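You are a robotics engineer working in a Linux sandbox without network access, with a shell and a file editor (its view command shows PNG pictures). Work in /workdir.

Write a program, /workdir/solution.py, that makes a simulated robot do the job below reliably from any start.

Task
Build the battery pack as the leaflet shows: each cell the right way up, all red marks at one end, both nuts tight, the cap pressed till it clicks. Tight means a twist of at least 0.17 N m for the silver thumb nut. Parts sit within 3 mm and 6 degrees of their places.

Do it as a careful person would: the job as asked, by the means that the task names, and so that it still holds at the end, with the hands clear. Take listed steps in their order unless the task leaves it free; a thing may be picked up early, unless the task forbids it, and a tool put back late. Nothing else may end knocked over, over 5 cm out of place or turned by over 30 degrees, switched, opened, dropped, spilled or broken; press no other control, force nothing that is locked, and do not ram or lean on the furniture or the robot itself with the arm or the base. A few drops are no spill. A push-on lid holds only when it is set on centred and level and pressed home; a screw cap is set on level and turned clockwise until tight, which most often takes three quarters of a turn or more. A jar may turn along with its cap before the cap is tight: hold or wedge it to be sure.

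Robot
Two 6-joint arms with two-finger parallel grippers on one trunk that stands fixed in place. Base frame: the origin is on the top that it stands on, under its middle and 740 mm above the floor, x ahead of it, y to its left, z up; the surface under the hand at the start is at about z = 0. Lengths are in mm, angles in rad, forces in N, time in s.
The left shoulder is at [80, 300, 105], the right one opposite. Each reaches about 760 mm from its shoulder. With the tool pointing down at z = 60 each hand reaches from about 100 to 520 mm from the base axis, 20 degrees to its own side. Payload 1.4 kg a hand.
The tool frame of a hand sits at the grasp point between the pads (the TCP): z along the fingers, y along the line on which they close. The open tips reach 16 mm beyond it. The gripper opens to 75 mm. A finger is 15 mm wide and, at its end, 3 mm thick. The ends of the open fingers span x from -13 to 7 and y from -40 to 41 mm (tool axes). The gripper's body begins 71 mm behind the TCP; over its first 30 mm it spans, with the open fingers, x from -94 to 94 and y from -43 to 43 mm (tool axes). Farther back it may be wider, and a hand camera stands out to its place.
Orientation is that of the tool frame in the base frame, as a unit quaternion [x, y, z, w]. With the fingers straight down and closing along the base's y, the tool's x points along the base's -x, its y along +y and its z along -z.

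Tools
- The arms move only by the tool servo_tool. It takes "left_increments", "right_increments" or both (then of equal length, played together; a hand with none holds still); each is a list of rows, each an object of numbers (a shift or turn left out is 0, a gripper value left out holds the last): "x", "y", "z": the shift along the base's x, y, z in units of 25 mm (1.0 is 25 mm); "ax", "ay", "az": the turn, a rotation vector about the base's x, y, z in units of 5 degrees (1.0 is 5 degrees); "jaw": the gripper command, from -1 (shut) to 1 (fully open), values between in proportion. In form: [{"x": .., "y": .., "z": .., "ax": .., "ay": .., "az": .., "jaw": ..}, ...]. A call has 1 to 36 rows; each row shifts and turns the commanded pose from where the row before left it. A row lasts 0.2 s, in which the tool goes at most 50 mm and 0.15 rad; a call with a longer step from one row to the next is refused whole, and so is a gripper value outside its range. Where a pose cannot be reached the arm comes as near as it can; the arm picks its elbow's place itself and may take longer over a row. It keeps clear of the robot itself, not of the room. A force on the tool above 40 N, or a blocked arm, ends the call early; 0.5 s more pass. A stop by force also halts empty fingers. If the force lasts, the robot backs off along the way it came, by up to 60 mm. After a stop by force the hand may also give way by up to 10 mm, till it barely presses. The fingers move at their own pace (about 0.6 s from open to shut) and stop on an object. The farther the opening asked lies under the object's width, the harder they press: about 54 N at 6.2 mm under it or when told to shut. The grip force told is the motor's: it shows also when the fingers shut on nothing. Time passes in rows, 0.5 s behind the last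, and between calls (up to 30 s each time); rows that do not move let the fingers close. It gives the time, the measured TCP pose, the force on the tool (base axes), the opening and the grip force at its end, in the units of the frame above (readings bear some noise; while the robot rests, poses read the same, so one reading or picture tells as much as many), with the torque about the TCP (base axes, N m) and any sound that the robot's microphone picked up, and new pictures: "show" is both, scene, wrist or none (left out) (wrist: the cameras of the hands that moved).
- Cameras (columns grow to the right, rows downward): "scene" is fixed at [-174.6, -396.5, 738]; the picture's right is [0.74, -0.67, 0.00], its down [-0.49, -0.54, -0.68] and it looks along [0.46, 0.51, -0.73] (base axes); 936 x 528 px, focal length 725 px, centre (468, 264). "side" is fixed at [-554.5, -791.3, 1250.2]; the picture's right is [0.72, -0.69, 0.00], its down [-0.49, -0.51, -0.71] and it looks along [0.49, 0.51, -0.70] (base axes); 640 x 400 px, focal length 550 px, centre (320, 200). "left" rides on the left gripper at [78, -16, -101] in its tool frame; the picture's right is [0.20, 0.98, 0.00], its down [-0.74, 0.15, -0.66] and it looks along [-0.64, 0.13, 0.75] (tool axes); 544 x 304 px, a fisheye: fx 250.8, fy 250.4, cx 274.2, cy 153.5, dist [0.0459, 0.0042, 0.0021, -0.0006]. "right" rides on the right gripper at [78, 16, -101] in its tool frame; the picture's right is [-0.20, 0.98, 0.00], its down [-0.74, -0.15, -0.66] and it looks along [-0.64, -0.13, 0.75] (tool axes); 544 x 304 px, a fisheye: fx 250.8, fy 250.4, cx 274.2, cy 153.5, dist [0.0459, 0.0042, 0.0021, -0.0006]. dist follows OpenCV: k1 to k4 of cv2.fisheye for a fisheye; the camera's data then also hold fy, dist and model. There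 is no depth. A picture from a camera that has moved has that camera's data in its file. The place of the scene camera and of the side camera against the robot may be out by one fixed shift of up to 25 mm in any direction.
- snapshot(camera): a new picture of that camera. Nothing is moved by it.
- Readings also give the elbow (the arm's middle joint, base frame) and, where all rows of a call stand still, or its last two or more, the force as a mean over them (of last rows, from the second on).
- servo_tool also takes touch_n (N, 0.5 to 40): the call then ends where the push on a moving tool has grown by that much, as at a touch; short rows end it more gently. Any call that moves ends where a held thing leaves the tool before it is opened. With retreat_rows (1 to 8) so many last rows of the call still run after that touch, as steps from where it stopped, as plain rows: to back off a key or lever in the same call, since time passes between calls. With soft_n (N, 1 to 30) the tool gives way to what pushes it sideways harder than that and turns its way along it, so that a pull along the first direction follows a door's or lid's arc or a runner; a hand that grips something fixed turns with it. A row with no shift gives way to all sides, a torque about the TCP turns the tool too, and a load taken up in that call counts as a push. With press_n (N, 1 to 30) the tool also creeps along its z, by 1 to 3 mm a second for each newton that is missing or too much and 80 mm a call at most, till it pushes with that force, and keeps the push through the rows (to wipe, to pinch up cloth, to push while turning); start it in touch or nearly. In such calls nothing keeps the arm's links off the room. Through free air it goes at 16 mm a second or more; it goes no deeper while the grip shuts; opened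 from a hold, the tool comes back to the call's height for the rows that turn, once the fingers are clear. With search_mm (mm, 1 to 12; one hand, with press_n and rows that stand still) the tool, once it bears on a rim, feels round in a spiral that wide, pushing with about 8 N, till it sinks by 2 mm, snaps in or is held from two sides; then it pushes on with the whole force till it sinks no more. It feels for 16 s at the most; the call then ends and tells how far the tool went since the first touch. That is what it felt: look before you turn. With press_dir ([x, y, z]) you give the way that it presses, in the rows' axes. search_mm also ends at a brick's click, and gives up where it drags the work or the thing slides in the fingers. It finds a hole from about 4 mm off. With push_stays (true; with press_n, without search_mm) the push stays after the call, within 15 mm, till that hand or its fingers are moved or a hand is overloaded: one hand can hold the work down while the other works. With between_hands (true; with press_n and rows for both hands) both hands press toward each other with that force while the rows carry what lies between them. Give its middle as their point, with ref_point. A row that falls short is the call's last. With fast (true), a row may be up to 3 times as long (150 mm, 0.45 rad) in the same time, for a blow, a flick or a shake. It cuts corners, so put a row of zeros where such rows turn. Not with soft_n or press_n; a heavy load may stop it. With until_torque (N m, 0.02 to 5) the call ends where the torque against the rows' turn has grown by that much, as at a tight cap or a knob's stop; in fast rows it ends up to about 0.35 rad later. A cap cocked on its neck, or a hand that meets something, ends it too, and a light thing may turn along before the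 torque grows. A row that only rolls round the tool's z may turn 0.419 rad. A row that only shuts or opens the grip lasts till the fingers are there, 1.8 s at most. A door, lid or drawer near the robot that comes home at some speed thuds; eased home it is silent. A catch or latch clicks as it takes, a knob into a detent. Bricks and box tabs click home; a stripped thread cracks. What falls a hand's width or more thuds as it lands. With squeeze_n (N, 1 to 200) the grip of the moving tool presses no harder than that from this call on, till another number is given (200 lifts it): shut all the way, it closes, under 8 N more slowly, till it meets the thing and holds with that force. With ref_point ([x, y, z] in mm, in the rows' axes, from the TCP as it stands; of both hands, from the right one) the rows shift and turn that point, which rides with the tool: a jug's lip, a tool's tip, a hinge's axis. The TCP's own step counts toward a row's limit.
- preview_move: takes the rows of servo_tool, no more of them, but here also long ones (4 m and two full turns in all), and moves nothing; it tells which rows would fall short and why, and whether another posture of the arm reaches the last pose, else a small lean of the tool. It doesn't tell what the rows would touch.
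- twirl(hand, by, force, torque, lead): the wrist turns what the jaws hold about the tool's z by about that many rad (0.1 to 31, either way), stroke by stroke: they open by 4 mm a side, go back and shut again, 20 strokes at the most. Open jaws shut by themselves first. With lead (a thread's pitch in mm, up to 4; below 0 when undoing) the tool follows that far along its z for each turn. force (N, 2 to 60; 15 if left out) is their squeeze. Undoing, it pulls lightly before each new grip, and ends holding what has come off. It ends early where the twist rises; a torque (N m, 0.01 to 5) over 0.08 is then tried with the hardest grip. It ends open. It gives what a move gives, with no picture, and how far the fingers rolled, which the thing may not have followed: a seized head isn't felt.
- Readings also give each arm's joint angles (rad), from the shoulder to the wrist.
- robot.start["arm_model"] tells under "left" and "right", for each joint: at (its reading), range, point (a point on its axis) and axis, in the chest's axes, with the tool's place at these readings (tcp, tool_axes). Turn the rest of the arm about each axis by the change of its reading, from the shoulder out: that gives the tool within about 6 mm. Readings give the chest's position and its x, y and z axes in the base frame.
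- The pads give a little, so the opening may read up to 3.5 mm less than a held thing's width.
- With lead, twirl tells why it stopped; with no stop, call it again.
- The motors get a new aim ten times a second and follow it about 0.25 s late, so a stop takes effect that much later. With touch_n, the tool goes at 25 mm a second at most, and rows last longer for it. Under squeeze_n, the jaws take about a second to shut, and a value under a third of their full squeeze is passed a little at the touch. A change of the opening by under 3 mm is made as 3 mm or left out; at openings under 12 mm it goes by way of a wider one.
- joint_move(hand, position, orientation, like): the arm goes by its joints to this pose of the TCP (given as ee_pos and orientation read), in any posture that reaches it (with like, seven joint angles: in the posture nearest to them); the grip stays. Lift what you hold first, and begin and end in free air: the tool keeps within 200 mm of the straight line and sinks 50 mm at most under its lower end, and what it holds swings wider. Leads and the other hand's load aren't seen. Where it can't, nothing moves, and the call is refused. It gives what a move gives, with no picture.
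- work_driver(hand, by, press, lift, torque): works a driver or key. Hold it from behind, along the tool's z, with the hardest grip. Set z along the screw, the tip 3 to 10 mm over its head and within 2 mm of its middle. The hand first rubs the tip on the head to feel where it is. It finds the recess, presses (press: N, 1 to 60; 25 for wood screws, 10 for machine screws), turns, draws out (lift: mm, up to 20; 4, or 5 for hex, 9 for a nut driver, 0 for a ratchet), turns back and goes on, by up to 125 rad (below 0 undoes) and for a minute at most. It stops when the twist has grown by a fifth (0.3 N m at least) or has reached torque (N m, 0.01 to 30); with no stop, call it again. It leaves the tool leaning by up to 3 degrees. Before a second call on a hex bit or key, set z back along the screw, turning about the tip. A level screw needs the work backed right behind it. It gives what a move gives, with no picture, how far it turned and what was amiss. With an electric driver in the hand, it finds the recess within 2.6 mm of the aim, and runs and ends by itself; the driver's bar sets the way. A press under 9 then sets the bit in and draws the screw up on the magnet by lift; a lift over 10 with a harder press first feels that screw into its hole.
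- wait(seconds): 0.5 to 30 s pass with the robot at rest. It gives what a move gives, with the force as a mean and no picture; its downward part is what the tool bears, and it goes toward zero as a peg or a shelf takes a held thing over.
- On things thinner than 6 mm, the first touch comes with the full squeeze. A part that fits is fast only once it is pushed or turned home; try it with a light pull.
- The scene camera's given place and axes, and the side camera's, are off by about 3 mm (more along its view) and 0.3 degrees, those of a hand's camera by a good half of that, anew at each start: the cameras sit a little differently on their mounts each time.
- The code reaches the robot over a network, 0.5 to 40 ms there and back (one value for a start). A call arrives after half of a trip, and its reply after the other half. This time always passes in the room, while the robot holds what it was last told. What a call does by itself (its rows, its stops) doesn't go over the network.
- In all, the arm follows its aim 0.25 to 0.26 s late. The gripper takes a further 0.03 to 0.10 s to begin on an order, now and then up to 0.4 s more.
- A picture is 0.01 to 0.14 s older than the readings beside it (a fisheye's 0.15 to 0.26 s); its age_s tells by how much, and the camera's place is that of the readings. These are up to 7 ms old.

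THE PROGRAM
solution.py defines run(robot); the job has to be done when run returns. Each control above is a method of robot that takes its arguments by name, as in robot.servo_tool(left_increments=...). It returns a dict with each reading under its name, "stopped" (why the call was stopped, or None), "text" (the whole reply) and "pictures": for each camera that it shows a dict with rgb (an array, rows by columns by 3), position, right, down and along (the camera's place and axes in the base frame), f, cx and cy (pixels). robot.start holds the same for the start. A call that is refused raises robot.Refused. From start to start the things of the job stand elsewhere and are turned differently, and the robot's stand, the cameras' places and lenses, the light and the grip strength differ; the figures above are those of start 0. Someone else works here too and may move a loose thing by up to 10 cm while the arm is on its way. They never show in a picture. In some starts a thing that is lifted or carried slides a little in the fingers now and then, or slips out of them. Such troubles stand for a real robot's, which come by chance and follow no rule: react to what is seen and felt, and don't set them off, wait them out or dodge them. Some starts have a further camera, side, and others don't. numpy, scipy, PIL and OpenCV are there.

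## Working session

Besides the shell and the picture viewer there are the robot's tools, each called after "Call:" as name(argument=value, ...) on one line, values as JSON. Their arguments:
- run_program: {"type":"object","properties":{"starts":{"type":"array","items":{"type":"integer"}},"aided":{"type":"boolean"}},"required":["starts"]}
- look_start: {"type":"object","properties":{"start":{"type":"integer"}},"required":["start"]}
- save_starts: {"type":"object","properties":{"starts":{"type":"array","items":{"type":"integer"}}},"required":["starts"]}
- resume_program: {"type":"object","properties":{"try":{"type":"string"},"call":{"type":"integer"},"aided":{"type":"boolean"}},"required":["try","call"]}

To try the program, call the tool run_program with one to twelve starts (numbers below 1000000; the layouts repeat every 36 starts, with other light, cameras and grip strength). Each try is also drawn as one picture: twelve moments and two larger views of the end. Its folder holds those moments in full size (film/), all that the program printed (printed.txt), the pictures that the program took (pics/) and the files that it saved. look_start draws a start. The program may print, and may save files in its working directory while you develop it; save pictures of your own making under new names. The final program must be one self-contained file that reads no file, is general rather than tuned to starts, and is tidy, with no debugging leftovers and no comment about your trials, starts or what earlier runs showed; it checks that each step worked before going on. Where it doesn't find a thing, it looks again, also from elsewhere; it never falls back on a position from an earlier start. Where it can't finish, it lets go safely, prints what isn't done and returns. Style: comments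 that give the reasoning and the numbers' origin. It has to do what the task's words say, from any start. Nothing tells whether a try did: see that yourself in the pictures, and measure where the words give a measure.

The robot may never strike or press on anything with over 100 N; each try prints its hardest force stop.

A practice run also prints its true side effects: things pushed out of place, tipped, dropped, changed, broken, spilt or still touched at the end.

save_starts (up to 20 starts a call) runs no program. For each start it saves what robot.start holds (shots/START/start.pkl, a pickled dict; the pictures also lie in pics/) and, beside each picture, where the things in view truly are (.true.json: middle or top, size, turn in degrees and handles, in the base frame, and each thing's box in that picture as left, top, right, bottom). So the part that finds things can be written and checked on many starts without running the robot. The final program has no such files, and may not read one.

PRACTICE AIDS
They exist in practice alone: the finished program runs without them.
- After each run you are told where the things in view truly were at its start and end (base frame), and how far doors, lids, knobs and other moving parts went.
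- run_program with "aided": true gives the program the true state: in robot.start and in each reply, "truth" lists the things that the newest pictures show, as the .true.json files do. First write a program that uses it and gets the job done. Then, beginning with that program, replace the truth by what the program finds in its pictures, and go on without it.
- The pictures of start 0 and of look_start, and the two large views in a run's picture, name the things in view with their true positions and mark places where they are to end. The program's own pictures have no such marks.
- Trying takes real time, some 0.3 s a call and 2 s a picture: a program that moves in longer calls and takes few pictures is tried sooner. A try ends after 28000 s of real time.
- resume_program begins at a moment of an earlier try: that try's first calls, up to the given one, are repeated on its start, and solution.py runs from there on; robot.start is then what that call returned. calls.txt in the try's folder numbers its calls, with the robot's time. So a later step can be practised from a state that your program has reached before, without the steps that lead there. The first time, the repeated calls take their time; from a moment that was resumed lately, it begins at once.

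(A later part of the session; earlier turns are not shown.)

```bash
cd /workdir && grep -n "STEP 23" -A60 runs/047_start35/trace.txt | cut -c1-220 | head -120; tail -30 runs/047_start35/printed.txt | cut -c1-200
```

```text
1697:   # STEP 23 put in the cap at x -12, y 0 of the case
1698-   # plan cap left 0.99 pitch 8 [-4.  0. 21.]
1699-973 t1717.3 attempt>fit>bring>fetch>take>close_in>travel n21  l[-25.9, 764.0, 77.4] F[1, -4, -1] w27.4  
1700-974 t1718.0 attempt>fit>bring>fetch>take>close_in>see>look n1 {'show': 'wrist'} l[-26.1, 764.3, 76.5] F[0, 1, 0] w27.4  
1701-   # fit389 l cap q0.56 n34 ok d[-1.6, 1.3, 2.8] [-0.8, -1.2, 1.1] sd[3.5, 3.2, 4.7]
1702-975 t1719.0 attempt>fit>bring>fetch>take>close_in>glide n2  l[-27.9, 762.5, 53.2] F[-2, 8, 2] w27.4  
1703-976 t1719.7 attempt>fit>bring>fetch>take>close_in>see>look n1 {'show': 'wrist'} l[-27.9, 762.4, 52.8] F[1, 0, -1] w27.4  
1704-   # fit390 l cap q0.72 n41 ok d[-6.0, -2.1, 9.2] [-0.5, -3.6, -1.9] sd[2.3, 1.1, 3.7]
1705-977 t1720.7 attempt>fit>bring>fetch>take>close_in>glide n2  l[-26.9, 758.0, 44.2] F[-2, 8, 1] w27.4  
1706-978 t1721.5 attempt>fit>bring>fetch>take>close_in>settle n1  l[-26.7, 757.2, 41.8] F[1, -6, -1] w27.4  
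1707-979 t1722.2 attempt>fit>bring>fetch>take>close_in>settle n1  l[-26.5, 759.5, 44.9] F[1, -3, 0] w27.4  
1708-980 t1723.0 attempt>fit>bring>fetch>take>close_in>settle n1  l[-26.9, 759.4, 43.5] F[1, 0, 0] w27.4  
1709-981 t1723.7 attempt>fit>bring>fetch>take>close_in>settle n1  l[-26.4, 758.1, 41.7] F[-1, 3, -1] w27.4  
1710-   # grip miss [ 0.3 -0.6  0.3]
1711-982 t1724.8 attempt>fit>bring>fetch>take>shut>jaws n2 {'squeeze_n': 200} l[-27.9, 758.1, 41.3] F[0, -1, 0] w15.7  
1712-   # width 15.7 of 13
1713-   # FAILED the fingers missed the cap
1714-983 t1725.9 attempt>back_off>jaws n2  l[-27.9, 758.1, 40.6] F[0, 1, 0] w27.7  
1715-984 t1727.2 attempt>back_off>withdraw>glide n4  l[-27.8, 755.4, 78.7] F[0, -1, -3] w27.7  
1716-985 t1732.2 attempt>back_off>park>travel n21  l[275.0, 346.3, 241.3] F[2, 0, 2] w27.7  
1717-   # plan cap left 1.31 pitch 8 [-4.  0. 21.]
1718-986 t1737.2 attempt>fit>bring>fetch>take>close_in>travel n21  l[-26.9, 757.1, 85.4] F[0, 4, 2] w27.7  
1719-987 t1738.0 attempt>fit>bring>fetch>take>close_in>see>look n1 {'show': 'wrist'} l[-26.8, 757.1, 85.2] F[0, 0, 1] w27.7  
1720-   # fit391 l cap q0.71 n34 ok d[-1.0, 0.7, 3.2] [0.2, -0.2, 0.8] sd[2.4, 1.6, 3.3]
1721-988 t1738.9 attempt>fit>bring>fetch>take>close_in>glide n2  l[-25.8, 756.5, 61.6] F[1, -4, 0] w27.7  
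1722-989 t1739.6 attempt>fit>bring>fetch>take>close_in>see>look n1 {'show': 'wrist'} l[-27.3, 755.7, 61.7] F[0, 2, 0] w27.7  
1723-   # fit392 l cap q0.82 n41 ok d[-3.0, -1.1, 2.6] [-1.2, -1.9, 0.1] sd[2.0, 0.8, 2.8]
1724-990 t1740.6 attempt>fit>bring>fetch>take>close_in>glide n2  l[-26.5, 752.8, 45.8] F[0, 5, 1] w27.7  
1725-991 t1741.3 attempt>fit>bring>fetch>take>close_in>settle n1  l[-27.5, 754.6, 46.2] F[1, -3, -1] w27.7  
1726-   # grip miss [-0.4  0.6 -1.1]
1727-992 t1742.4 attempt>fit>bring>fetch>take>shut>jaws n2 {'squeeze_n': 200} l[-27.7, 754.8, 48.3] F[0, 1, 0] w0.0  
1728-   # width 0.0 of 13
1729-   # FAILED the fingers missed the cap
1730-993 t1743.5 attempt>back_off>jaws n2  l[-27.5, 754.9, 48.2] F[1, 0, 0] w12.0  
1731-994 t1744.8 attempt>back_off>withdraw>glide n4  l[-27.2, 753.6, 87.2] F[0, 1, 0] w12.0  
1732-995 t1749.8 attempt>back_off>park>travel n21  l[275.2, 344.8, 240.8] F[0, 1, 2] w12.0  
1733-   # plan cap left 1.45 pitch 8 [-4.  0. 21.]
1734-996 t1754.8 attempt>fit>bring>fetch>take>close_in>travel n21  l[-27.3, 752.8, 89.8] F[0, 0, 0] w26.9  
1735-997 t1755.5 attempt>fit>bring>fetch>take>close_in>see>look n1 {'show': 'wrist'} l[-27.2, 752.8, 89.7] F[1, 0, 0] w26.9  
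1736-   # fit393 l cap q0.87 n34 ok d[-0.4, 0.7, 3.7] [0.3, -0.0, 0.2] sd[2.4, 1.5, 3.0]
1737-998 t1756.5 attempt>fit>bring>fetch>take>close_in>glide n2  l[-26.4, 754.7, 70.3] F[-2, 4, 2] w26.9  
1738-999 t1757.2 attempt>fit>bring>fetch>take>close_in>see>look n1 {'show': 'wrist'} l[-27.4, 754.4, 70.7] F[0, 0, 0] w26.9  
1739-   # fit394 l cap q0.76 n41 ok d[-0.5, -1.0, -0.3] [-0.0, -0.3, -0.2] sd[1.9, 0.7, 2.5]
1740-1000 t1758.3 attempt>fit>bring>fetch>take>close_in>glide n3  l[-26.2, 754.3, 51.9] F[-2, 7, 1] w26.9  
1741-1001 t1759.0 attempt>fit>bring>fetch>take>close_in>settle n1  l[-27.1, 753.3, 47.6] F[1, -2, -1] w26.9  
1742-1002 t1759.8 attempt>fit>bring>fetch>take>close_in>settle n1  l[-27.9, 754.0, 47.3] F[1, -5, 0] w26.9  
1743-1003 t1760.5 attempt>fit>bring>fetch>take>close_in>settle n1  l[-27.2, 753.9, 44.8] F[-2, 7, 1] w26.9  
1744-   # grip miss [0.5 0.6 1.1]
1745-1004 t1761.6 attempt>fit>bring>fetch>take>shut>jaws n2 {'squeeze_n': 200} l[-26.6, 753.7, 44.2] F[0, -1, -1] w0.0  
1746-   # width 0.0 of 13
1747-   # FAILED the fingers missed the cap
1748-1005 t1762.7 attempt>back_off>jaws n2  l[-26.7, 753.6, 44.2] F[0, 0, 0] w12.0  
1749-1006 t1764.0 attempt>back_off>withdraw>glide n4  l[-27.2, 750.4, 82.4] F[2, -8, -2] w12.0  
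1750-1007 t1769.0 attempt>back_off>park>travel n21  l[275.2, 345.8, 239.8] F[2, 2, 2] w12.0  
1751-   # plan cap left 1.37 pitch 8 [-4.  0. 21.]
1752-1008 t1773.9 attempt>fit>bring>fetch>take>close_in>travel n21  l[-24.9, 752.1, 89.7] F[2, -8, -4] w26.9  
1753-1009 t1774.6 attempt>fit>bring>fetch>take>close_in>see>look n1 {'show': 'wrist'} l[-27.0, 752.1, 90.8] F[0, -2, 0] w26.9  
1754-   # fit395 l cap q0.84 n41 ok d[-0.0, 0.7, 2.5] [0.4, 0.0, 0.3] sd[2.1, 1.4, 2.7]
1755-1010 t1775.6 attempt>fit>bring>fetch>take>close_in>glide n2  l[-26.3, 753.7, 72.0] F[0, -2, 2] w26.9  
1756-1011 t1776.3 attempt>fit>bring>fetch>take>close_in>see>look n1 {'show': 'wrist'} l[-27.4, 753.6, 71.8] F[1, 0, 0] w26.9  
1757-   # fit396 l cap q0.86 n41 ok d[-0.8, -0.2, -0.5] [-0.1, -0.1, -0.0] sd[1.8, 0.7, 2.4]
668 s: the frame is not where it was
786 s: the frame does not go in
857 s: the frame does not go in
1725 s: the fingers missed the cap
1742 s: the fingers missed the cap
1762 s: the fingers missed the cap
1780 s: the fingers missed the cap
1801 s: the fingers missed the cap
1820 s: the fingers missed the cap
STOPPED at 23 put in the cap at x -12, y 0 of the case the fingers missed the cap
```

```bash
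cd /workdir && cat src/80_plan.py src/87_table.py
```

```text
# ---------------------------------------------------------------- planning

class Grip:
    """A way to hold a part: the tool's pose in the part's axes and the width between the pads."""

    def __init__(self, tool, width, spare, cost):
        self.tool, self.width, self.cost = tool, width, cost
        self.open = min(width + 2 * spare, FULL_OPEN)


PITCHES = (0, 8, 16, 24, 32, 42, -12, -24)      # degrees; above 0 the fingers lean away from the camera
ROUND = range(0, 360, 15)
ACROSS, ALONG = (0, 180), (90, 270)


def grips(z, width, headings, offsets=(0,), pitches=PITCHES, spare=7, base=np.eye(4), cost=0.0):
    """Grips from above whose fingertips, 15 mm wide, end at height z."""
    return [Grip(base @ shift(x, 0, z + 7 * abs(np.sin(p * DEG))) @ turn(z=h * DEG) @ turn(y=-p * DEG) @ DOWN
                 @ shift(x=1.5, z=-TIP), width, spare, cost + (p / 30) ** 2 + (x / 40) ** 2)
            for x in offsets for h in headings for p in pitches]


def slab_grips(z):
    """Across a slab, with the fingers wide open or, where room is short, barely wider than it."""
    offsets = (0, 14, -14, 28, -28, 42, -42)
    return grips(z, 58, ACROSS, offsets, spare=9) + grips(z, 58, ACROSS, offsets, (0, 16, -12), 4, cost=0.4)


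GRIPS = {
    "case": grips(19, 58, ACROSS, (0, 14, -14, 28, -28), spare=9) + grips(25, 58, ACROSS, (0, 14, -14), (0, -8), 9, cost=1),
    "panel": grips(30, 2, ACROSS, (0, 14, -14, 26, -26), spare=9),
    "cell": grips(CELL_HALF - 14, 18, ROUND),
    "frame": slab_grips(-1),
    "board": slab_grips(-2),
    "cover": slab_grips(1) + [grip for width, headings in ((7.6, ACROSS), (15.6, ALONG))       # or by its plug
                              for grip in grips(10, width, headings, (PLUG_X,), cost=2.5)],
    "red plate": grips(4, 33.4, ACROSS) + grips(4, 15, ALONG),
    "black plate": grips(4, 33.4, ACROSS) + grips(4, 15, ALONG),
    "blue plate": grips(4, 33.4, ACROSS) + grips(4, 39, ALONG),
    "nut": grips(3, 23.5, ROUND, spare=6),
    "cap": grips(4, 13, ACROSS) + grips(4, 21.4, ALONG, cost=0.5),
}
# Shut fingertips on a slab's top, near its middle and clear of the cover's plug.
PRESSES = {kind: grips(SHAPES[kind].solids[0].corners[:, 2].max(), 0, ROUND, (6,), (0, 16, 32, -16), 0) for kind in SLABS}
# The pack is held by one end, the hand leaning far out, clear of the hand that turns the other end's nut.
HOLDS = {end: [grip for z in (14, 8, 20) for h, pitches in ((90 + 90 * end, (46, 42, 54)), (90 - 90 * end, (-44, -54)))
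               for grip in grips(z, 58, (h,), (60 * end,), pitches, 9, cost=0.5 * (z > 14))] for end in (1, -1)}
# Cells are held at the red end (1) or the other (-1). A lying one is taken beyond the cradle's rails.
END_GRIPS = {1: GRIPS["cell"], -1: grips(CELL_HALF - 14, 18, ROUND, base=FLIP)}
# The fingertip's inner corner stays above the rails' height; where the outer one is the lower, it goes deeper.
SIDE_GRIPS = {end: [grip for h, p in itertools.product(ACROSS, PITCHES) for grip in
                    grips(-4.5 + np.clip(7 * end * np.cos(h * DEG) * np.sin(p * DEG), -3, 0), 18, (h,), (30 * end,), (p,),
                          base=inv(LYING))] for end in (1, -1)}


@functools.lru_cache
def fallen_grips(kind, axis, sign):
    """Grips across the outline of a part that lies with another side up: this axis of its own."""
    base = pose(np.roll(np.eye(3), -axis - 1, 1) * (1, sign, sign))
    corners = carry(inv(base), SHAPES[kind].corners)
    low, high = corners.min(0), corners.max(0)
    size, base, out = high - low, base @ shift(*(low + high)[:2] / 2), []
    for k in np.nonzero(size[:2] < 60)[0]:
        out += grips(max(high[2] - 8, low[2] - 2), size[k], ACROSS, (0, 26, -26)[:3 if size[1 - k] > 60 else 1],
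                     base=base @ turn(z=(1 - k) * np.pi / 2))
    return out


def grips_on(kind, M):
    """The grips that a part offers as it lies."""
    if kind == "cell":
        return SIDE_GRIPS[1] + SIDE_GRIPS[-1] if abs(M[2, 2]) < 0.7 else END_GRIPS[np.sign(M[2, 2])]
    axis = np.abs(M[2, :3]).argmax()
    return GRIPS[kind] if M[2, 2] > 0.7 else fallen_grips(kind, axis, np.sign(M[2, axis]))


def likenesses(kind):
    """The turns about its z after which a part is the same."""
    return [turn(z=a * DEG) for a in {"cell": ROUND, "nut": ROUND, "case": (0,), "board": (0,), "cover": (0,)}
            .get(kind, ACROSS)]


class Place:
    """Where a part belongs in the case. Heights are those of its underside, over the table."""

    def __init__(self, kind, x, y, seat, entry, above, flipped=False, release=None):
        self.kind, self.x, self.y, self.flipped = kind, x, y, flipped
        self.seat, self.entry, self.above = seat, entry, above
        self.release = seat if release is None else release

    def pose(self, z):
        M = shift(self.x, self.y, z + (CELL_HALF if self.kind == "cell" else 0))
        return M @ FLIP if self.flipped else M


# The leaflet's steps 2 to 10, in order. Rows of cells count from the case's red end.
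PLACES = ([Place("panel", 0, y, 12, CASE_TOP, 66) for y in (SLOT_Y, -SLOT_Y)]
          + [Place("cell", x, y, 4.5, CASE_TOP, 74, flipped=x in (-12, 36), release=21) for x, y in CELL_HOLES]
          + [Place("frame", 0, 0, 63, STUD_TOP, 110)]
          + [Place(kind, x, 0, 69.3, 73, 90) for kind, x in (("red plate", -36), ("blue plate", 0), ("black plate", 36))]
          + [Place("board", 0, 0, 81.2, STUD_TOP, 110), Place("cover", 0, 0, 84.5, STUD_TOP, 110)]
          + [Place("nut", x, 0, 93, STUD_TOP, 110, release=99) for x in STUDS]
          + [Place("cap", PLUG_X, 0, 93, 102, 110)])


def strain(poses, hand):
    """A cost for tool poses near the joints' stops or the arm's own body; infinite beyond them."""
    q = ik(poses, hand)
    room, own = joint_room(q), own_gap(poses, q, hand)
    return np.where((room > 0.05) & (own > -20), 2 * ramp(room, 0.25, 0.05) ** 2 + 4 * ramp(own, 30, -20) ** 2, np.inf)


def site_cost(poses):
    """A hand can roll all round while pointing down only 140 to 370 mm from its base. So the pack is best
    built between the arms, with one end toward each, and out of the way of the mast."""
    centre, axis = poses[..., :2, 3], poses[..., :2, 0] * np.sign(poses[..., 1:2, 0])
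    cost = 6 * ramp(np.abs(poses[..., 0, 0]), 0.3, 0.9) + 8 * ramp(centre[..., 0], 230, 150)
    for hand in HANDS:
        to = centre - arm_base(hand)[:2]
        stud = np.linalg.norm(to + SIDE[hand] * STUDS[1] * axis, axis=-1)
        cost += 6 * (ramp(stud, 335, 400) + ramp(stud, 210, 140) + 2 * ramp(np.linalg.norm(to, axis=-1), 385, 520))
        holds = [np.where(end * poses[..., 1, 0] * SIDE[hand] > 0, strain(poses @ HOLDS[end][0].tool, hand), 9)
                 for end in HOLDS]
        cost += 1.5 * np.min(holds, 0)
    return cost


class Planner:
    """Rates poses of a hand that handles a thing. The other arm is parked, or `beside` it as it takes it."""

    def __init__(self, arms, hand, thing, beside=None):
        self.arms, self.hand, self.thing, self.known = arms, hand, thing, {}
        self.whim = min(arms.failures, 3)       # after a failure, chance helps to choose another grip
        family = arms.belief.family(thing)
        self.skin = np.concatenate([carry(np.eye(4) if t is thing else t.pose, t.shape.skin) for t in family])
        self.room = Room(arms, hand, family, parked(OTHER[hand]))
        self.taking, self.mount, self.blockers = self.room, arms.belief.mount(hand), arms.belief.bodies(but=family)
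        if beside is not None:
            self.taking = Room(arms, hand, family, beside)
            self.blockers += arm_solids(beside, OTHER[hand], arms.width(OTHER[hand]))

    def blindness(self, poses, source):
        """A cost for what would hide the thing from the hand's camera."""
        points = carry(source, self.skin[::len(self.skin) // 30 + 1]) + 2 * EZ
        return 8 * ramp(np.mean([hidden((M @ self.mount)[:3, 3], points, self.blockers) for M in poses]), 0.3, 0.8)

    def crowding(self, poses, width, taking=True):
        """A cost for too little room round the hand; infinite where it would hit something."""
        key = (np.round(poses, 1).tobytes(), width)
            room, postures = self.taking if taking else self.room, ik(poses, self.hand)
            hard = min(room.clearance(q, width) for q in postures)
            if hard > -0.5 and own_gap(poses, postures, self.hand).min() < 35 and self.arms.balks(self.hand, poses, width):
                hard = -1
            soft = room.clearance(postures[0], width, wood=True) if taking and hard > -0.5 else 9
            self.known[key] = 3 * ramp(hard, 7, 0) ** 2 + 2 * ramp(soft, 3, -3) if hard > -0.5 else np.inf

    def fits(self, grip):
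        """Whether the part itself leaves room for the hand's body."""
        return gap([(grip.tool @ M, s) for M, s in hand_solids(self.hand, grip.width)[len(FINGERS):]], self.skin) > 4

    def put_down(self, grip, ways, bound=np.inf, prices=0):
        """The cheapest of some ways, each a stack of the part's poses from its place up: cost, number."""
        poses = ways @ grip.tool
        costs, best = strain(poses, self.hand).max(1) + prices, (bound, None)
        for i in np.argsort(costs):
            if costs[i] >= best[0]:
                break
            best = min(best, (costs[i] + self.crowding(poses[i], grip.width + 6, False), i), key=lambda b: b[0])
        return best

    def serves(self, choices, ways):
        """The least cost of putting a cell in, however it came into the hand."""
        return min(grip.cost + self.put_down(grip, ways)[0] for grip in choices[:len(PITCHES)])

    def carry(self, choices, source, ways=None, bound=np.inf, up=EZ, prices=0):
        """The cheapest grip with which the part can be taken and put down: cost, grip."""
        tools = source @ np.array([grip.tool for grip in choices])
        picks = np.stack([backed(tools, by, self.hand, up) for by in (0, 15, LIFT)], 1)
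        first = strain(picks, self.hand).max(1) + [grip.cost for grip in choices]
        first += RNG.uniform(0, self.whim, len(first))
        least = first.copy()
        for i in np.nonzero(np.isfinite(first))[0] if ways is not None else ():
            least[i] += (strain(ways @ choices[i].tool, self.hand).max(1) + prices).min()
        best = bound, None
        for i in np.argsort(least):
            if least[i] >= best[0]:
                break
            if self.fits(choices[i]):
                cost = first[i] + self.blindness(picks[i, 1:], source)
                cost += self.crowding(picks[i], choices[i].open) if cost < best[0] else 0
                if ways is not None and cost < best[0]:
                    more, way = self.put_down(choices[i], ways, best[0] - cost, prices)
                    cost += np.inf if way is None else more
                best = min(best, (cost, choices[i]), key=lambda b: b[0])
        return best


LIFT = 42       # clear of racks and stands, and far enough off to see a part whole
# ------------------------------------------------------ moving things about

SITES = range(166, 400, 12), range(-132, 133, 12), range(0, 360, 15)      # x, y and heading of the pack
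FEET = np.array([(-40, 0)] + [arm_base(hand)[:2] for hand in HANDS])        # the robot's own parts


class Mover(Handler):
    """Sets things down elsewhere on the table, and gets the part for a place into a hand."""

    def spots(self, thing, xs, ys, headings, but=()):
        """Poses on the bare table that leave room round a thing, and a price for having little."""
        free, own = self.bare.copy(), self.belief.family(thing)
        outlines = [(t, carry(self.belief.where(t), t.shape.corners)) for t in self.belief.things if t not in own]
        for other, corners in outlines + list(self.raised.items()):
            if other not in but:
                fill(free, corners, 0)
        room = cv2.distanceTransform(free, cv2.DIST_L2, 5) * CELL
        poses = np.array([shift(x, y) for x, y in grid(xs, ys)])[:, None] @ [turn(z=a * DEG) for a in headings]
        poses, low, high = poses.reshape(-1, 4, 4), thing.shape.corners.min(0), thing.shape.corners.max(0)
        plan = grid(np.linspace(low[0], high[0], 11), np.linspace(low[1], high[1], 5), (0,), (1,))
        cells = ((poses @ plan.T)[:, :2].transpose(0, 2, 1) - MAP_XY[0, 0]) / CELL
        margins = sample(room, cells[..., ::-1]).min(1)
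        return poses[margins > 9], 3 * ramp(margins[margins > 9], 45, 9) ** 2

    def plan_move(self, thing, choices, poses, prices, bound=np.inf):
        """The cheapest way, under a bound, to get a thing to one of some poses on the table: hand, grip and pose."""
        best = bound, None, None, None
        for hand in () if not len(poses) else [thing.parent] if thing.parent else HANDS:
            planner, M = Planner(self, hand, thing), self.belief.where(thing)
            cost, grip = 0, Grip(inv(thing.pose), self.width(hand), 0, 0)
            far = np.linalg.norm(poses[:, :2, 3] - arm_base(hand)[:2], axis=1)
            few = np.argsort(prices + (strain(poses @ grip.tool, hand) if thing.parent else 20 * ramp(far, 440, 520)))[:400]
            ways = np.stack([shift(z=z) @ poses[few] for z in (1, 16, LIFT)], 1)
            if not thing.parent:
                cost, grip = planner.carry(choices, M, ways, best[0], prices=prices[few])
            way = planner.put_down(grip, ways, prices=prices[few])[1] if grip else None
            best = best if way is None else (cost, hand, grip, poses[few[way]])
        note('relocate', thing.kind, best[1], round(best[0], 2), best[2] and best[2].tool[:3, 3].round())
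        return best[1:]

    def relocate(self, thing, poses, prices, bound=np.inf):
        """Carries a thing to the best of some poses on the table. False if there is no way."""
        hand, grip, spot = self.plan_move(thing, grips_on(thing.kind, self.belief.where(thing)), poses, prices, bound)
        if grip:
            self.park(OTHER[hand])
            if not thing.parent:
                self.take(hand, thing, grip)
            self.set_down(hand, spot)
        return grip is not None

    def shove(self, slab):
        """Drags a slab a short way to where it has more room, with the fingertips pressed on it at a few newtons."""
        M, steps, press = self.belief.where(slab), np.arange(-78, 79, 6), shift(z=-7)
        poses, prices = self.spots(slab, M[0, 3] + steps, M[1, 3] + steps, [heading(M) / DEG], [slab])
        moved = np.linalg.norm((poses - M)[:, :2, 3], axis=1)
        hand, grip, spot = self.plan_move(slab, PRESSES[slab.kind], poses, prices + moved / 30 + 6 * ramp(moved, 20, 8))
        if grip:
            self.close_in(hand, slab, grip)
            note('shove', (spot - M)[:3, 3].round())
            self.glide(hand, press @ self.belief.where(hand), 20)
            self.glide(hand, press @ spot @ grip.tool, 25)
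            for _ in range(3):      # the arm gives, so the aim moves on by what is missing
                lag = np.clip((spot @ grip.tool - self.belief.where(hand))[:2, 3], -10, 10)
                self.play({hand: self.line(hand, shift(*lag) @ self.aims[hand], 25)})
            self.withdraw(hand, LIFT)

    def set_down(self, hand, M):
        belief, thing = self.belief, self.held(hand)
        note('set down', M[:3, 3], round(heading(M) / DEG))
        self.travel(hand, shift(z=LIFT) @ M @ inv(thing.pose))
        self.see(hand, thing)
        self.glide(hand, shift(z=12) @ M @ inv(thing.pose), 50)
        self.glide(hand, shift(z=-1.5) @ M @ inv(thing.pose), 20)
        note('height', belief.where(thing)[2, 3].round(1))
        self.jaws(hand, self.grasps[hand] + 12)
        belief.hand_to(thing, None, spread(2.5, 2.5, 3, 3, 3, 2))
        belief.rest(thing, M[2, 3], 0.2, 0.1)
        self.withdraw(hand, LIFT)
        self.see(hand, thing)

    def put_aside(self, thing, site=None):
        """Sets a part down well clear of the pack, or of its future site, where it can later be put in from."""
        site = self.belief.where(self.case) if site is None else site
        poses, prices = self.spots(thing, range(100, 461, 20), range(-400, 601, 20), range(0, 360, 30))
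        moved = np.linalg.norm((poses - self.belief.where(thing))[:, :2, 3], axis=1)
        room = footprint_gap(site, poses[:, None, :2, 3]) - thing.shape.solids[0].radius
        prices += 3 * ramp(np.linalg.norm(poses[:, None, :2, 3] - FEET, axis=2), 220, 130).sum(1)
        prices += moved / 300 + 6 * ramp(moved, 130, 40) * (thing.parent is None) + 12 * ramp(room, 70, 0) ** 2
        taken = [t.place for t in self.seated()]
        ways = self.ways(next(p for p in PLACES if p.kind == thing.kind and p not in taken), site)
        onward = np.full(len(poses), 6.0)
        for hand, grip in itertools.product(HANDS, GRIPS[thing.kind]):
            cost = grip.cost + strain(ways @ grip.tool, hand).max(1).min()
            if cost < onward.min() + 0.7:
                onward = np.minimum(onward, cost + strain(poses @ grip.tool, hand))
        return self.relocate(thing, poses, prices + onward)

    def shut_in(self, thing, site):
        """Whether a part would be hard to get at with the pack built at a site, all else being gone."""
        belief, M = self.belief, self.belief.where(thing)
        if footprint_gap(site, M[None, :2, 3]) > 130:
            return False
        real, costs = (belief.things, self.ground), []
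        belief.things, self.ground = [thing], self.ground.copy()
        for top in (0, 66 if thing.kind in ("cell", "panel") else STUD_TOP):
            fill(self.ground, carry(site, SHAPES["case"].corners), top)
            costs.append(min(Planner(self, hand, thing).carry(grips_on(thing.kind, M), M)[0] for hand in HANDS))
        belief.things, self.ground = real
        return costs[1] > costs[0] + 3

    def site_case(self):
        """Moves the case to a site that suits the arms better, after the flat parts that would be in its way."""
        if self.case.parent is None and self.failures > 3:      # a poor site may still do
            return
        if self.case.parent is None:
            now, things = site_cost(self.belief.where(self.case)), self.loose()
            flat = [t for t in things if t.kind not in ("cell", "panel")]
            poses, prices = self.spots(self.case, *SITES, flat)
            gaps = np.array([footprint_gap(poses, carry(self.belief.where(t), t.shape.skin[::13])) for t in things])
            needs = np.array([[30.0 * (t in flat)] for t in things])       # how much room each part needs
            dues = np.array([6 if t not in flat else 3.5 if t in self.raised else 2 if t.kind in SLABS else 0.8
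                             for t in things])
            prices += site_cost(poses)
            for _ in range(12):
                totals = prices + dues @ (gaps < needs)
                note('site', round(now, 1), len(prices) and round(totals.min(), 1))
                if not (totals < now - 1).any():
                    return
                best = totals.argmin()
                site = poses[best]
                cramped = [i for i, t in enumerate(things) if gaps[i, best] >= needs[i] and self.shut_in(t, site)]
                if not cramped:
                    break
                needs[cramped, 0] = gaps[cramped, best] + 10
            for thing, close in zip(things, gaps[:, best] < needs[:, 0]):
                upper = self.uppermost(thing)
                if close and thing in flat and self.put_aside(upper, site) and upper in self.raised:
                    self.survey()
                    return self.site_case()
        poses, prices = self.spots(self.case, *SITES)
        if self.case.parent is None:
            prices += 4 * ramp(np.linalg.norm(poses[:, :2, 3] - site[:2, 3], axis=1), 0, 60)
        self.relocate(self.case, poses, prices + site_cost(poses), np.inf if self.case.parent else now + 2)

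    def make_room(self, thing):
        """Moves a flat neighbour, or else the pack, away from a part that no hand can get at."""
        at = self.belief.where(thing)[None, :2, 3]
        gaps = {t: np.linalg.norm(carry(self.belief.where(t), t.shape.skin)[:, :2] - at, axis=1).min()
                for t in self.loose() if t is not thing and t.kind not in ("cell", "panel")}
        if self.shut_in(thing, self.belief.where(self.case)) and not self.astray(thing):
            poses, prices = self.spots(self.case, *SITES)
            if self.relocate(self.case, poses, prices + site_cost(poses) + 20 * ramp(footprint_gap(poses, at), 130, 30)):
                return True
        return any(self.put_aside(t) for t in sorted(gaps, key=gaps.get) if gaps[t] < 60)

    def uppermost(self, thing):
        """The part itself, or the one that lies on it."""
        points = carry(self.belief.where(thing), thing.shape.skin) + 3 * EZ
        for other in self.loose():
            over = [(self.belief.where(other), solid) for solid in other.shape.solids]
            if (other is not thing and other.kind not in ("cell", "panel")
                    and hidden(points[0] + 3000 * EZ, points, over, -1).mean() > 0.01):
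                return other
        return thing

    def seek(self, kind):
        """Looks round for a kind of part. If none shows, a slab that lies raised is moved, as it may hide one."""
        self.survey()
        if not self.loose(kind):
            raised = sorted(self.raised, key=lambda t: t.kind != "cover")
            if not any(self.put_aside(self.uppermost(t)) for t in raised):
                self.missing[kind] += 1
            if self.missing[kind] > 4:
                raise Stuck(f"no {kind} is to be seen")

    def fetch(self, place):
        """Takes a part for a place, or does what has to be done before that."""
        things = self.loose(place.kind)
        if not things:
            return self.seek(place.kind)
        things = [t for t in things if self.astray(t)] or things
        cost, hand, thing, grip = self.plan(place, [t for t in things if self.uppermost(t) is t])
        if grip:
            note('plan', place.kind, hand, round(cost, 2), 'pitch', round(np.arccos(np.clip(-grip.tool[2, 2], -1, 1)) / DEG), grip.tool[:3, 3].round())
            self.park(OTHER[hand])
            self.take(hand, thing, grip)
        elif not (place.kind not in ("cell", "panel") and any(self.put_aside(self.uppermost(t)) for t in things)
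                  or self.failures and any(map(self.make_room, things))):
            raise Wedged(self.uppermost(things[0]))

    def bring(self, place):
        """Gets a part for a place into a hand, in a grip that it can be put in with. Returns that hand."""
        for _ in range(9):
            hand = next(filter(self.held, HANDS), None)
            thing = self.held(hand) if hand else None
            fit = thing and thing.kind == place.kind and thing is not self.spoilt and self.way_in(hand, place) is not None
            if thing is None:
                self.fetch(place)
            elif thing.kind == "cell":
                end, need = int(np.sign(inv(thing.pose)[2, 3])), -1 if place.flipped else 1
                if end == need and abs(thing.pose[2, 2]) > 0.7 and fit:
                    return hand
                self.hand_over(hand, -end, self.ways(place) if -end == need else None)
            elif fit:
                return hand
            elif thing.pose[2, 2] > -0.6:       # it was found fallen over, and is not held from above
                self.hand_over(hand, 1, None if self.failures > 2 else self.ways(place))
            elif not self.put_aside(thing):
                break
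        raise Stuck(f"no {place.kind} could be brought")
```

```bash
cd /workdir && ./py dev/sf.py 047_start35 k=5 w=90 h=70 c=3 cap 389 390 391 392 395 396 2>&1 | tail; cat dev/sf.py | head -60; ls runs/047_start35 runs/047_start35/film
```

```text
Traceback (most recent call last):
  File "/workdir/dev/sf.py", line 12, in <module>
    else: idx.append(int(a))
                     ~~~^^^
ValueError: invalid literal for int() with base 10: 'cap'
"""python3 dev/sf.py RUN[,RUN] [k=3 w=110 h=90 c=6 kind=.. raw=1] idx.. : refit and draw"""
import sys;sys.path[:0]=['/workdir/dev','/workdir']
from draw import *;from mont import mont
def loadfit(f):
    d=pickle.load(open(f,'rb'));v=View.__new__(View);v.__dict__.update(d['v']);v.rgb=cv2.imdecode(v.rgb,1);v.unhidden=None
    v.robot=[b for h in HANDS for b in arm_solids(d['true'][h],h,v.widths[h],h!=v.hand)];d['view']=v;d['blockers']=[(M,s) for M,k in d['bl'] for s in SHAPES[k].solids];return d
def refit(d): return Fit([d['view']],SHAPES[d['kind']],d['guess'],d['prior'],d['blockers'])
if __name__=='__main__':
    o=dict(k=3,w=110,h=90,c=5,kind='',raw=0,n=40);idx=[]
    for a in sys.argv[2:]:
        if '=' in a: k,x=a.split('=');o[k]=x if k=='kind' else float(x)
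        else: idx.append(int(a))
    ims=[]
    for run in sys.argv[1].split(','):
        for f in sorted(glob.glob(f'/workdir/runs/{run}/fits/*.pkl')):
            i=int(f[-7:-4])
            if idx and i not in idx: continue
            if not any(k in pickle.load(open(f,'rb'))['kind'] for k in o['kind'].split(',')): continue
            d=loadfit(f);ft=refit(d)
            if not ft.traces: print(i,'no traces');continue
            ims.append(showfit(ft,k=o['k'],size=(o['w'],o['h']),label=f"{run.split('start')[1]}/{i} {d['kind']}",raw=o['raw']))
    mont(ims[:int(o['n'])],'/workdir/v/a.png',int(o['c']),1)
runs/047_start35:
calls.txt
film
film.png
fits
keep
pics
printed.txt
solution.py
trace.txt

runs/047_start35/film:
00_0s.png
01_71s.png
02_115s.png
03_213s.png
04_292s.png
05_453s.png
06_626s.png
07_909s.png
08_1069s.png
09_1326s.png
10_1558s.png
11_1828s.png
```

```bash
cd /workdir && cat src/70_scene.py src/90_job.py src/88_fasten.py
```

```text
# ----------------------------------------------------------- looking round

def parked(hand):
    return np.array([0.25 * SIDE[hand], -0.35, 0.1, 1.4, 0, 0])


def survey_postures(hand):
    """With the wrist bent so, the camera looks straight down from some 360 mm, past the shut fingers."""
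    for bend, bases in ((-1, (10, 35, 62, -15, -42)), (1, (-62, -35, -10, 15, 42))):
        for i, base in enumerate(bases):
            shoulder, elbow = ((0.25, -0.2), (-0.1, 0.2))[i % 2]
            yield np.array([base * DEG, shoulder, elbow, 1.45, 0.72 * bend, 1.6 * bend + 0.2 * SIDE[hand]])


def footprint_gap(poses, points):
    """How far the nearest of some points is from the case's outline, for each of its poses."""
    local = (points[..., :2] - poses[..., None, :2, 3]) @ poses[..., :2, :2]
    return np.linalg.norm(np.maximum(np.abs(local) - (LONG[1], WIDE[1]), 0), axis=-1).min(-1)


class Scene(Arms):
    """Adds the finding of the parts."""

    def __init__(self, robot):
        super().__init__(robot)
        self.bare = np.zeros(self.ground.shape, np.uint8)
        self.raised = {}        # outlines of parts that lay on something unseen
        self.refuted = []       # kinds and places where a close look showed nothing
        self.missing = dict.fromkeys(COUNTS, 0)     # how often a kind was sought in vain

    @property
    def case(self):
        return next((t for t in self.belief.things if t.kind == "case"), None)

    def loose(self, kind=None):
        return [t for t in self.belief.things if t.parent is None and t.kind != "case" and kind in (None, t.kind)]

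    def seated(self):
        return sorted((t for t in self.belief.things if t.place), key=lambda t: t.pose[2, 3])

    def top(self):
        """What shows best where the pack stands: the topmost of case, frame, board and cover."""
        return ([self.case] + [t for t in self.seated() if t.kind in SLABS])[-1]

    def astray(self, thing):
        """Whether a loose part lies on the pack."""
        x, y, z = middle(thing.kind, inv(self.belief.where(self.case)) @ self.belief.where(thing))
        return abs(x) < LONG[1] + 5 and abs(y) < WIDE[1] + 5 and z > 20

    def see(self, hand, *things, need=0.45):
        """Takes a picture and finds these things in it. Says of each whether it showed."""
        view, = self.look(hand)
        return [self.find(view, thing, need) for thing in things]

    def find(self, view, thing, need):
        belief = self.belief
        if thing.parent in HANDS:       # it may have slid or swung between the pads
            pads = inv(thing.pose) @ shift(z=TIP - 4)
            slacks = [spread_at(pads, k, 0.3, k, 1, 2.5 * k, 1) for k in (3, 8)]
            belief.shake(thing, spread_at(pads, 0.15, 0.03, 0.15, 0.05, 0.5, 0.05))
        elif thing.parent is None:      # it may have been pushed along the table
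            slacks = [spread_at(pose(belief.where(thing)[:3, :3].T), k, k, 1, 1.5, 1.5, k) for k in (4, 13)]
        else:                           # it may be caught above its seat
            slacks = [spread(1.5, 1.5, k, 4, 4, 3) for k in (3, 9)]
        if thing is not self.case:
            return belief.observe(view, thing, need, slacks).good
        belief.aim(view)
        shape, blockers = belief.outlook(thing)
        edges = len(Trace(view, shape, belief.where(thing), blockers).s)
        shown = belief.observe(view, thing, need, slacks if edges >= 34 else ()).good
        # Cells hide much of the case, but show its place as well.
        cells = [t for t in self.seated() if t.kind == "cell" and self.top() is thing and edges < 70]
        return sum([belief.observe(view, cell, 0.6).good for cell in cells]) > 2 or shown

    def both(self, postures):
        stop = self.play({hand: self.joint_rows(hand, [postures[hand]]) for hand in HANDS}, dict.fromkeys(HANDS, 0))
        if stop:
            raise Stuck(f"the arms stopped while looking round: {stop}")

    def look_round(self):
        """Pictures of the whole table; each further time from other places."""
        belief, views, high, swing = self.belief, [], np.array([0.2, -0.35, 1.45, 0, 0]), np.zeros(6)
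        if belief.white:
            swing[0] = RNG.uniform(-0.15, 0.15)
            for hand in HANDS:
                self.travel(hand, np.r_[0, high])
        else:
            self.both({hand: np.r_[belief.joints[hand][0], high] for hand in HANDS})
        for postures in zip(*map(survey_postures, HANDS)):
            self.both(dict(zip(HANDS, postures + swing)))
            views += self.look(*HANDS)
        self.both({hand: parked(hand) for hand in HANDS})
        if belief.white:
            calibrate(views, copy.deepcopy(belief))
        else:
            belief.white = {hand: table_colour([v for v in views if v.hand == hand]) for hand in HANDS}
            calibrate(views, belief)
        return views

    def doubt(self, kind, M):
        """Other kits have parts much like the nuts and the cap, so those have to fit well at first."""
        again = sum(k == kind and np.linalg.norm(at - M[:2, 3]) < 15 for k, at in self.refuted)
        return {"nut": 0.66, "cap": 0.57}.get(kind, 0.36) * 0.88 ** min(self.missing[kind], 3) + 0.06 * again ** 2

    def find_pack(self, mosaics):
        """Looks for the pack's red marks near where it stood, in case it has been moved."""
        belief, top = self.belief, self.top()
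        old, rise = belief.where(self.case), inv(belief.where(self.case)) @ belief.where(top)
        marks = {"board": 84, "cover": 93}.get(top.kind, CASE_TOP)
        near = np.linalg.norm(MAP_XY - old[:2, 3], axis=-1) < 170
        clues = (("red", marks, MARKS, boxes((-68, -52, -8, 8)), 0.5),)
        best = 0.4, None
        for k, M in enumerate([old] + [M for _, M in candidates(mosaics, 360, clues, 10, near)]):
            others = [(M @ t.pose, solid) for t in self.seated() if t is not top for solid in t.shape.solids]
            fit = Fit(best_views(mosaics.views, M, 4), top.shape, M @ rise, spread(3, 3, 3, 1.5, 1.5, 4), others, 1.2)
            best = max(best, (fit.quality + 0.08 * (k == 0), fit.pose @ inv(rise)), key=lambda b: b[0])
        note('pack', round(best[0], 2), None if best[1] is None else log(inv(old) @ best[1]).round(2))
        if best[1] is None:
            raise Lost("the pack is not to be seen")
        belief.reset(self.case, None, best[1], spread(3, 3, 4, 4, 4, 3))

    def add_parts(self, mosaics, kinds, looks, within=IN_REACH, askew=False):
        wanted = {kind: COUNTS[kind] - sum(t.kind == kind for t in self.belief.things) for kind in kinds}
        for kind, M, merit in detect(mosaics, wanted, self.belief.bodies(), self.doubt, looks, within, askew):
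            note('found', kind, M[:3, 3].round(), round(heading(M) / DEG), round(tilt(M) / DEG), round(merit, 2))
            self.belief.add(kind, M, spread(3, 3, 4, 4, 4, 3))

    def survey(self):
        """Looks over the whole table and finds the pack and all loose parts anew."""
        belief = self.belief
        mosaics = Mosaics(self.look_round())
        for thing in self.loose():
            if not self.astray(thing):
                belief.forget(thing)
        if self.case and self.case.parent is None:
            self.find_pack(mosaics)
        self.add_parts(mosaics, COUNTS, LOOKS)
        sought = [kind for kind in COUNTS if self.missing[kind] and kind != "case"]
        if sought and self.case:        # a part that does not show may have fallen over, or onto the pack
            on_pack = footprint_gap(belief.where(self.case), MAP_XY[..., None, :]) < 10
            level = max(carry(belief.where(t), t.shape.solids[0].corners)[:, 2].max() for t in belief.family(self.case))
            self.add_parts(mosaics, sought, FALLEN, askew=True)
            self.add_parts(mosaics, sought, lifted(LOOKS + FALLEN, level), on_pack, True)
        if not self.case:
            self.missing["case"] += 1
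            raise Lost("the case is not to be seen")
        if self.case.parent is None:
            belief.rest(self.case, 0, 0.2, 0.1)
        self.ground = terrain(mosaics.views, belief.bodies())
        self.bare = ((self.ground == 0) & IN_REACH & (np.linalg.norm(MAP_XY, axis=-1) > 66)).astype(np.uint8)
        for hand in HANDS:      # the robot's feet look like the table
            fill(self.bare, arm_base(hand) + grid((-70, 60), (-110, 110), (0,)), 0)
        outlines = {t: carry(belief.where(t), t.shape.corners) for t in self.loose() if t.kind in SLABS}
        self.raised = {t: at for t, at in outlines.items() if (at - t.shape.corners)[:, 2].max() > 6}
        # The large parts, of known size, tell the arms' errors better than specks can.
        large = [self.top()] + self.loose("frame") + self.loose("cover")
        for view in mosaics.views:
            belief.follow(view.joints)
            for thing in large:
                if view in best_views(mosaics.views, belief.where(thing), 6):
                    belief.observe(view, thing, 0.6)
        belief.follow({hand: read_joints(self.reply, hand) for hand in HANDS})
# --------------------------------------------------------------------- job

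TRIES = 6           # for each step


class Job(Fastener):
    def fit(self, place):
        self.insert(self.bring(place), place)

    def steps(self):
        """Words and deeds, in the leaflet's order. One nut alone would lever the cover up as it is tightened,
        so the first is only run near the cover and is tightened last."""
        *parts, first, second, cap = PLACES
        fits = {place: (f"put in the {place.kind} at x {place.x}, y {place.y} of the case", self.fit, place)
                for place in PLACES}
        return ([("find the parts", self.survey), ("set the case between the arms", self.site_case)]
                + [fits[place] for place in parts]
                + [fits[first], ("run the first nut down", self.run_down, first, False),
                   fits[second], ("tighten the second nut", self.run_down, second, True),
                   ("tighten the first nut", self.run_down, first, True), fits[cap]])

    def back_off(self):
        """Frees the hands from wherever a failure left them. A part in a hand stays there."""
        for hand in sorted(HANDS, key=lambda h: self.held(h) is not None):
            tool = self.belief.where(hand)
            if self.held(hand) is None and np.abs(self.belief.joints[hand] - parked(hand)).max() > 0.1:
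                self.jaws(hand, self.width(hand) + 12)
                self.withdraw(hand, LIFT, EZ if tool[2, 3] < 170 else -tool[:3, 2])
            elif tool[2, 3] < 170:
                self.withdraw(hand, LIFT)
            self.park(hand)

    def attempt(self, deed, *arguments):
        """Does a step. After a failure it backs off, looks round if something was lost, and tries again."""
        trouble, lost = None, False
        for self.failures in range(TRIES):
            try:
                if trouble:
                    self.back_off()
                if isinstance(trouble, Wedged) and trouble.thing.kind in SLABS and not any(map(self.held, HANDS)):
                    self.shove(trouble.thing)
                if lost and deed != self.survey:
                    self.survey()
                lost = False
                return deed(*arguments)
            except Stuck as failure:
                trouble, lost = failure, lost or isinstance(failure, Lost)
                note('FAILED', failure)
                print(f"{self.reply['t']:.0f} s: {failure}")
        raise trouble

    def finish(self):
        """Sets down whatever is still held and draws both hands clear."""
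        self.back_off()
        for hand in filter(self.held, HANDS):
            thing = self.held(hand)
            poses, prices = self.spots(thing, range(100, 461, 20), range(-400, 401, 20), range(0, 360, 30))
            if thing.kind == "cell":
                poses = poses @ shift(z=CELL_HALF) @ (FLIP if inv(thing.pose)[2, 3] < 0 else np.eye(4))
            self.relocate(thing, poses, prices)
            self.park(hand)


def run(robot):
    job = Job(robot)
    steps = job.steps()
    try:
        while steps:
            job.attempt(*steps[0][1:])
            del steps[0]
        print("The pack is built.")
    except Stuck as failure:
        print(f"Stopped, as {failure}. Not done:", *(words for words, *_ in steps), sep="\n  ")
    try:
        job.attempt(job.finish)
    except Stuck as failure:
        print(f"The hands could not be drawn clear, as {failure}.")
# ------------------------------------------------------------- nuts and cap

PITCH = 1.0         # mm a turn, as the 6 mm studs have it
TWIST = 0.3         # N m; the task's 0.17 and a margin for the friction in the wrist's reading
NUT_GRIP = GRIPS["nut"][0]


class Fastener(Mover):
    """Turns the nuts and presses the cap on."""

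    def hold(self, hand, end):
        """Holds the pack by one end, lest it turn along with a nut."""
        _, grip = Planner(self, hand, self.case).carry(HOLDS[end], self.belief.where(self.case))
        if grip is None:
            raise Stuck("the pack cannot be held where it stands")
        if self.close_in(hand, self.case, grip) > 2:        # the hand must not lean on what has stopped it
            self.glide(hand, shift(z=1) @ self.belief.where(hand), 20)
        if abs(self.jaws(hand, 0) - grip.width) > 4:
            raise Lost("the fingers missed the pack")
        self.belief.shake(self.case, spread(1.5, 1.5, 0.8, 2, 1, 1.5))

    def let_go(self, hand):
        self.jaws(hand, self.width(hand) + 16)
        self.belief.shake(self.case, spread(1.5, 1.5, 0.5, 1, 1, 1.5))
        self.belief.rest(self.case, 0, 0.2, 0.1)
        self.withdraw(hand, LIFT)
        self.park(hand)

    def screw(self, hand, nut, turns):
        """Turns a nut that is on its stud clockwise, stroke by stroke. True once it is tight."""
        belief = self.belief

        def tool(angle, lift=0):
            # A nut's own heading is of no account, and it is never quite as low as it may seem.
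            x, y, z = belief.where(nut)[:3, 3]
            return shift(x, y, z + lift) @ turn(z=angle) @ NUT_GRIP.tool

        def sweep(start, end, step, lift=0, **options):
            angles = np.linspace(start, end, int(abs(end - start) / step) + 2)[1:]
            first, *rest = [fk(self.as_read(hand, tool(a, lift)), hand) for a in angles]
            return self.play({hand: self.line(hand, first, 100) + rest}, **options)

        def angle_now():
            return low + (heading(belief.where(hand) @ inv(NUT_GRIP.tool)) - low + 1) % (2 * np.pi) - 1

        angles, room = np.arange(0, 360, 4) * DEG, Room(self, hand, belief.family(self.case))
        postures = ik(np.array([tool(a) for a in angles]), hand)
        free = [joint_room(q) > 0.1 and room.clearance(q, NUT_GRIP.open) > 8 for q in postures]
        spans = [(free[i:] + free[:i] + [False]).index(False) for i in range(len(free))]
        low = angles[np.argmax(spans)]
        high = low + (max(spans) - 1) * 4 * DEG
        note('span', round(low / DEG), round(high / DEG))
        if high - low < 45 * DEG:
            raise Stuck("the hand has no room to turn the nut")
        self.travel(hand, tool(high, 25), NUT_GRIP.open)
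        self.see(hand, self.case, nut)
        self.glide(hand, tool(high), 40)
        left, tight = turns * 2 * np.pi, False
        while True:
            self.settle(hand, tool(high), 1, 4, 0)
            if abs(self.jaws(hand, 0) - NUT_GRIP.width) > 3:
                raise Lost("the nut is not on its stud")
            # A stop comes 0.25 s late, so the last turn and a half go slowly.
            near = nut.pose[2, 3] < nut.place.seat + 1.5 * PITCH
            end = max(low, high - left)
            for k in range(12):
                before = angle_now()
                stop = sweep(before, end, 0.04 if near else 0.13, -2, until_torque=TWIST)
                note('stroke', round((before - angle_now()) / DEG), stop, self.reply[hand + '_moment'], nut.pose[2, 3].round(1))
                # A stop may come from friction. A tight nut stops the hand twice in one place.
                tight = k > 0 and bool(stop) and before - angle_now() < 12 * DEG
                if tight or not stop or angle_now() < end + 4 * DEG:
                    break
            done = high - angle_now()
            left -= done
            nut.pose[2, 3] = max(nut.pose[2, 3] - PITCH * done / (2 * np.pi), nut.place.seat)
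            self.jaws(hand, NUT_GRIP.open)
            if tight or left < 20 * DEG:
                break
            sweep(angle_now(), high, 0.13)
        self.withdraw(hand, LIFT)
        self.see(hand, self.case, nut)
        note('nut', nut.pose[:3, 3].round(1), tight)
        return tight

    def run_down(self, place, tight):
        """The hand on a nut's side screws it down until it is tight, or else to within a millimetre or two
        of the cover."""
        nut = next(t for t in self.seated() if t.place is place)
        if self.failures > 1:       # the table is nearly bare by now, so there may be a better site
            self.site_case()
        hand, holder = HANDS if self.belief.where(self.case)[1, 0] * place.x > 0 else HANDS[::-1]
        self.park(hand)
        self.hold(holder, -np.sign(place.x))
        for _ in range(3):
            turns = (nut.pose[2, 3] - place.seat) / PITCH
            stopped = self.screw(hand, nut, turns + (3 if tight else -1))
            done = nut.pose[2, 3] < place.seat + 2 and (stopped or not tight)
            if done:
                break
        self.park(hand)
        self.let_go(holder)
        if not done:
            raise Stuck("the nut does not go down")

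    def goes_in(self, hand, place):
        """The cap slips 2 mm over its plug and then has to be pressed. The arm gives by about 2 mm for each
        newton, so the aim sinks in small steps, by 60 mm at most, until the click is heard."""
        if place.kind != "cap":
            return super().goes_in(hand, place)
        if not self.lower(hand, place, place.entry - 2, 1.2):
            return False
        clicked, rest = False, self.reply[hand + "_contact_force"][2]
        for _ in range(24):
            stop = self.play({hand: self.line(hand, shift(z=-2.5) @ self.aims[hand], 10)})
            clicked = any(word in str(self.reply.get("heard")) for word in ("snap", "click"))
            note('press', self.miss(self.held(hand), place.pose(93)).round(2), self.reply[hand + '_contact_force'], clicked)
            if clicked or stop or self.reply[hand + "_contact_force"][2] - rest > 30:
                break
        self.glide(hand, self.belief.where(hand), 20)
        return clicked
```

```bash
cd /workdir && ./py dev/sf.py 047_start35 k=4 w=100 h=80 c=3 389 390 391 392 395 396 2>&1 | tail; grep -n "found cap" runs/047_start35/trace.txt; cat runs/047_start35/printed.txt | head -5; ls runs/047_start35/pics | tail -3
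```

```text
34:   # found cap [ 189. -116.   -1.] 97 1 0.76
101:   # found cap [ 189. -115.    0.] 97 1 0.84
695:   # found cap [-42. 754.   4.] 89 2 0.84
668 s: the frame is not where it was
786 s: the frame does not go in
857 s: the frame does not go in
1725 s: the fingers missed the cap
1742 s: the fingers missed the cap
931_right.png
994_right.json
994_right.png
```

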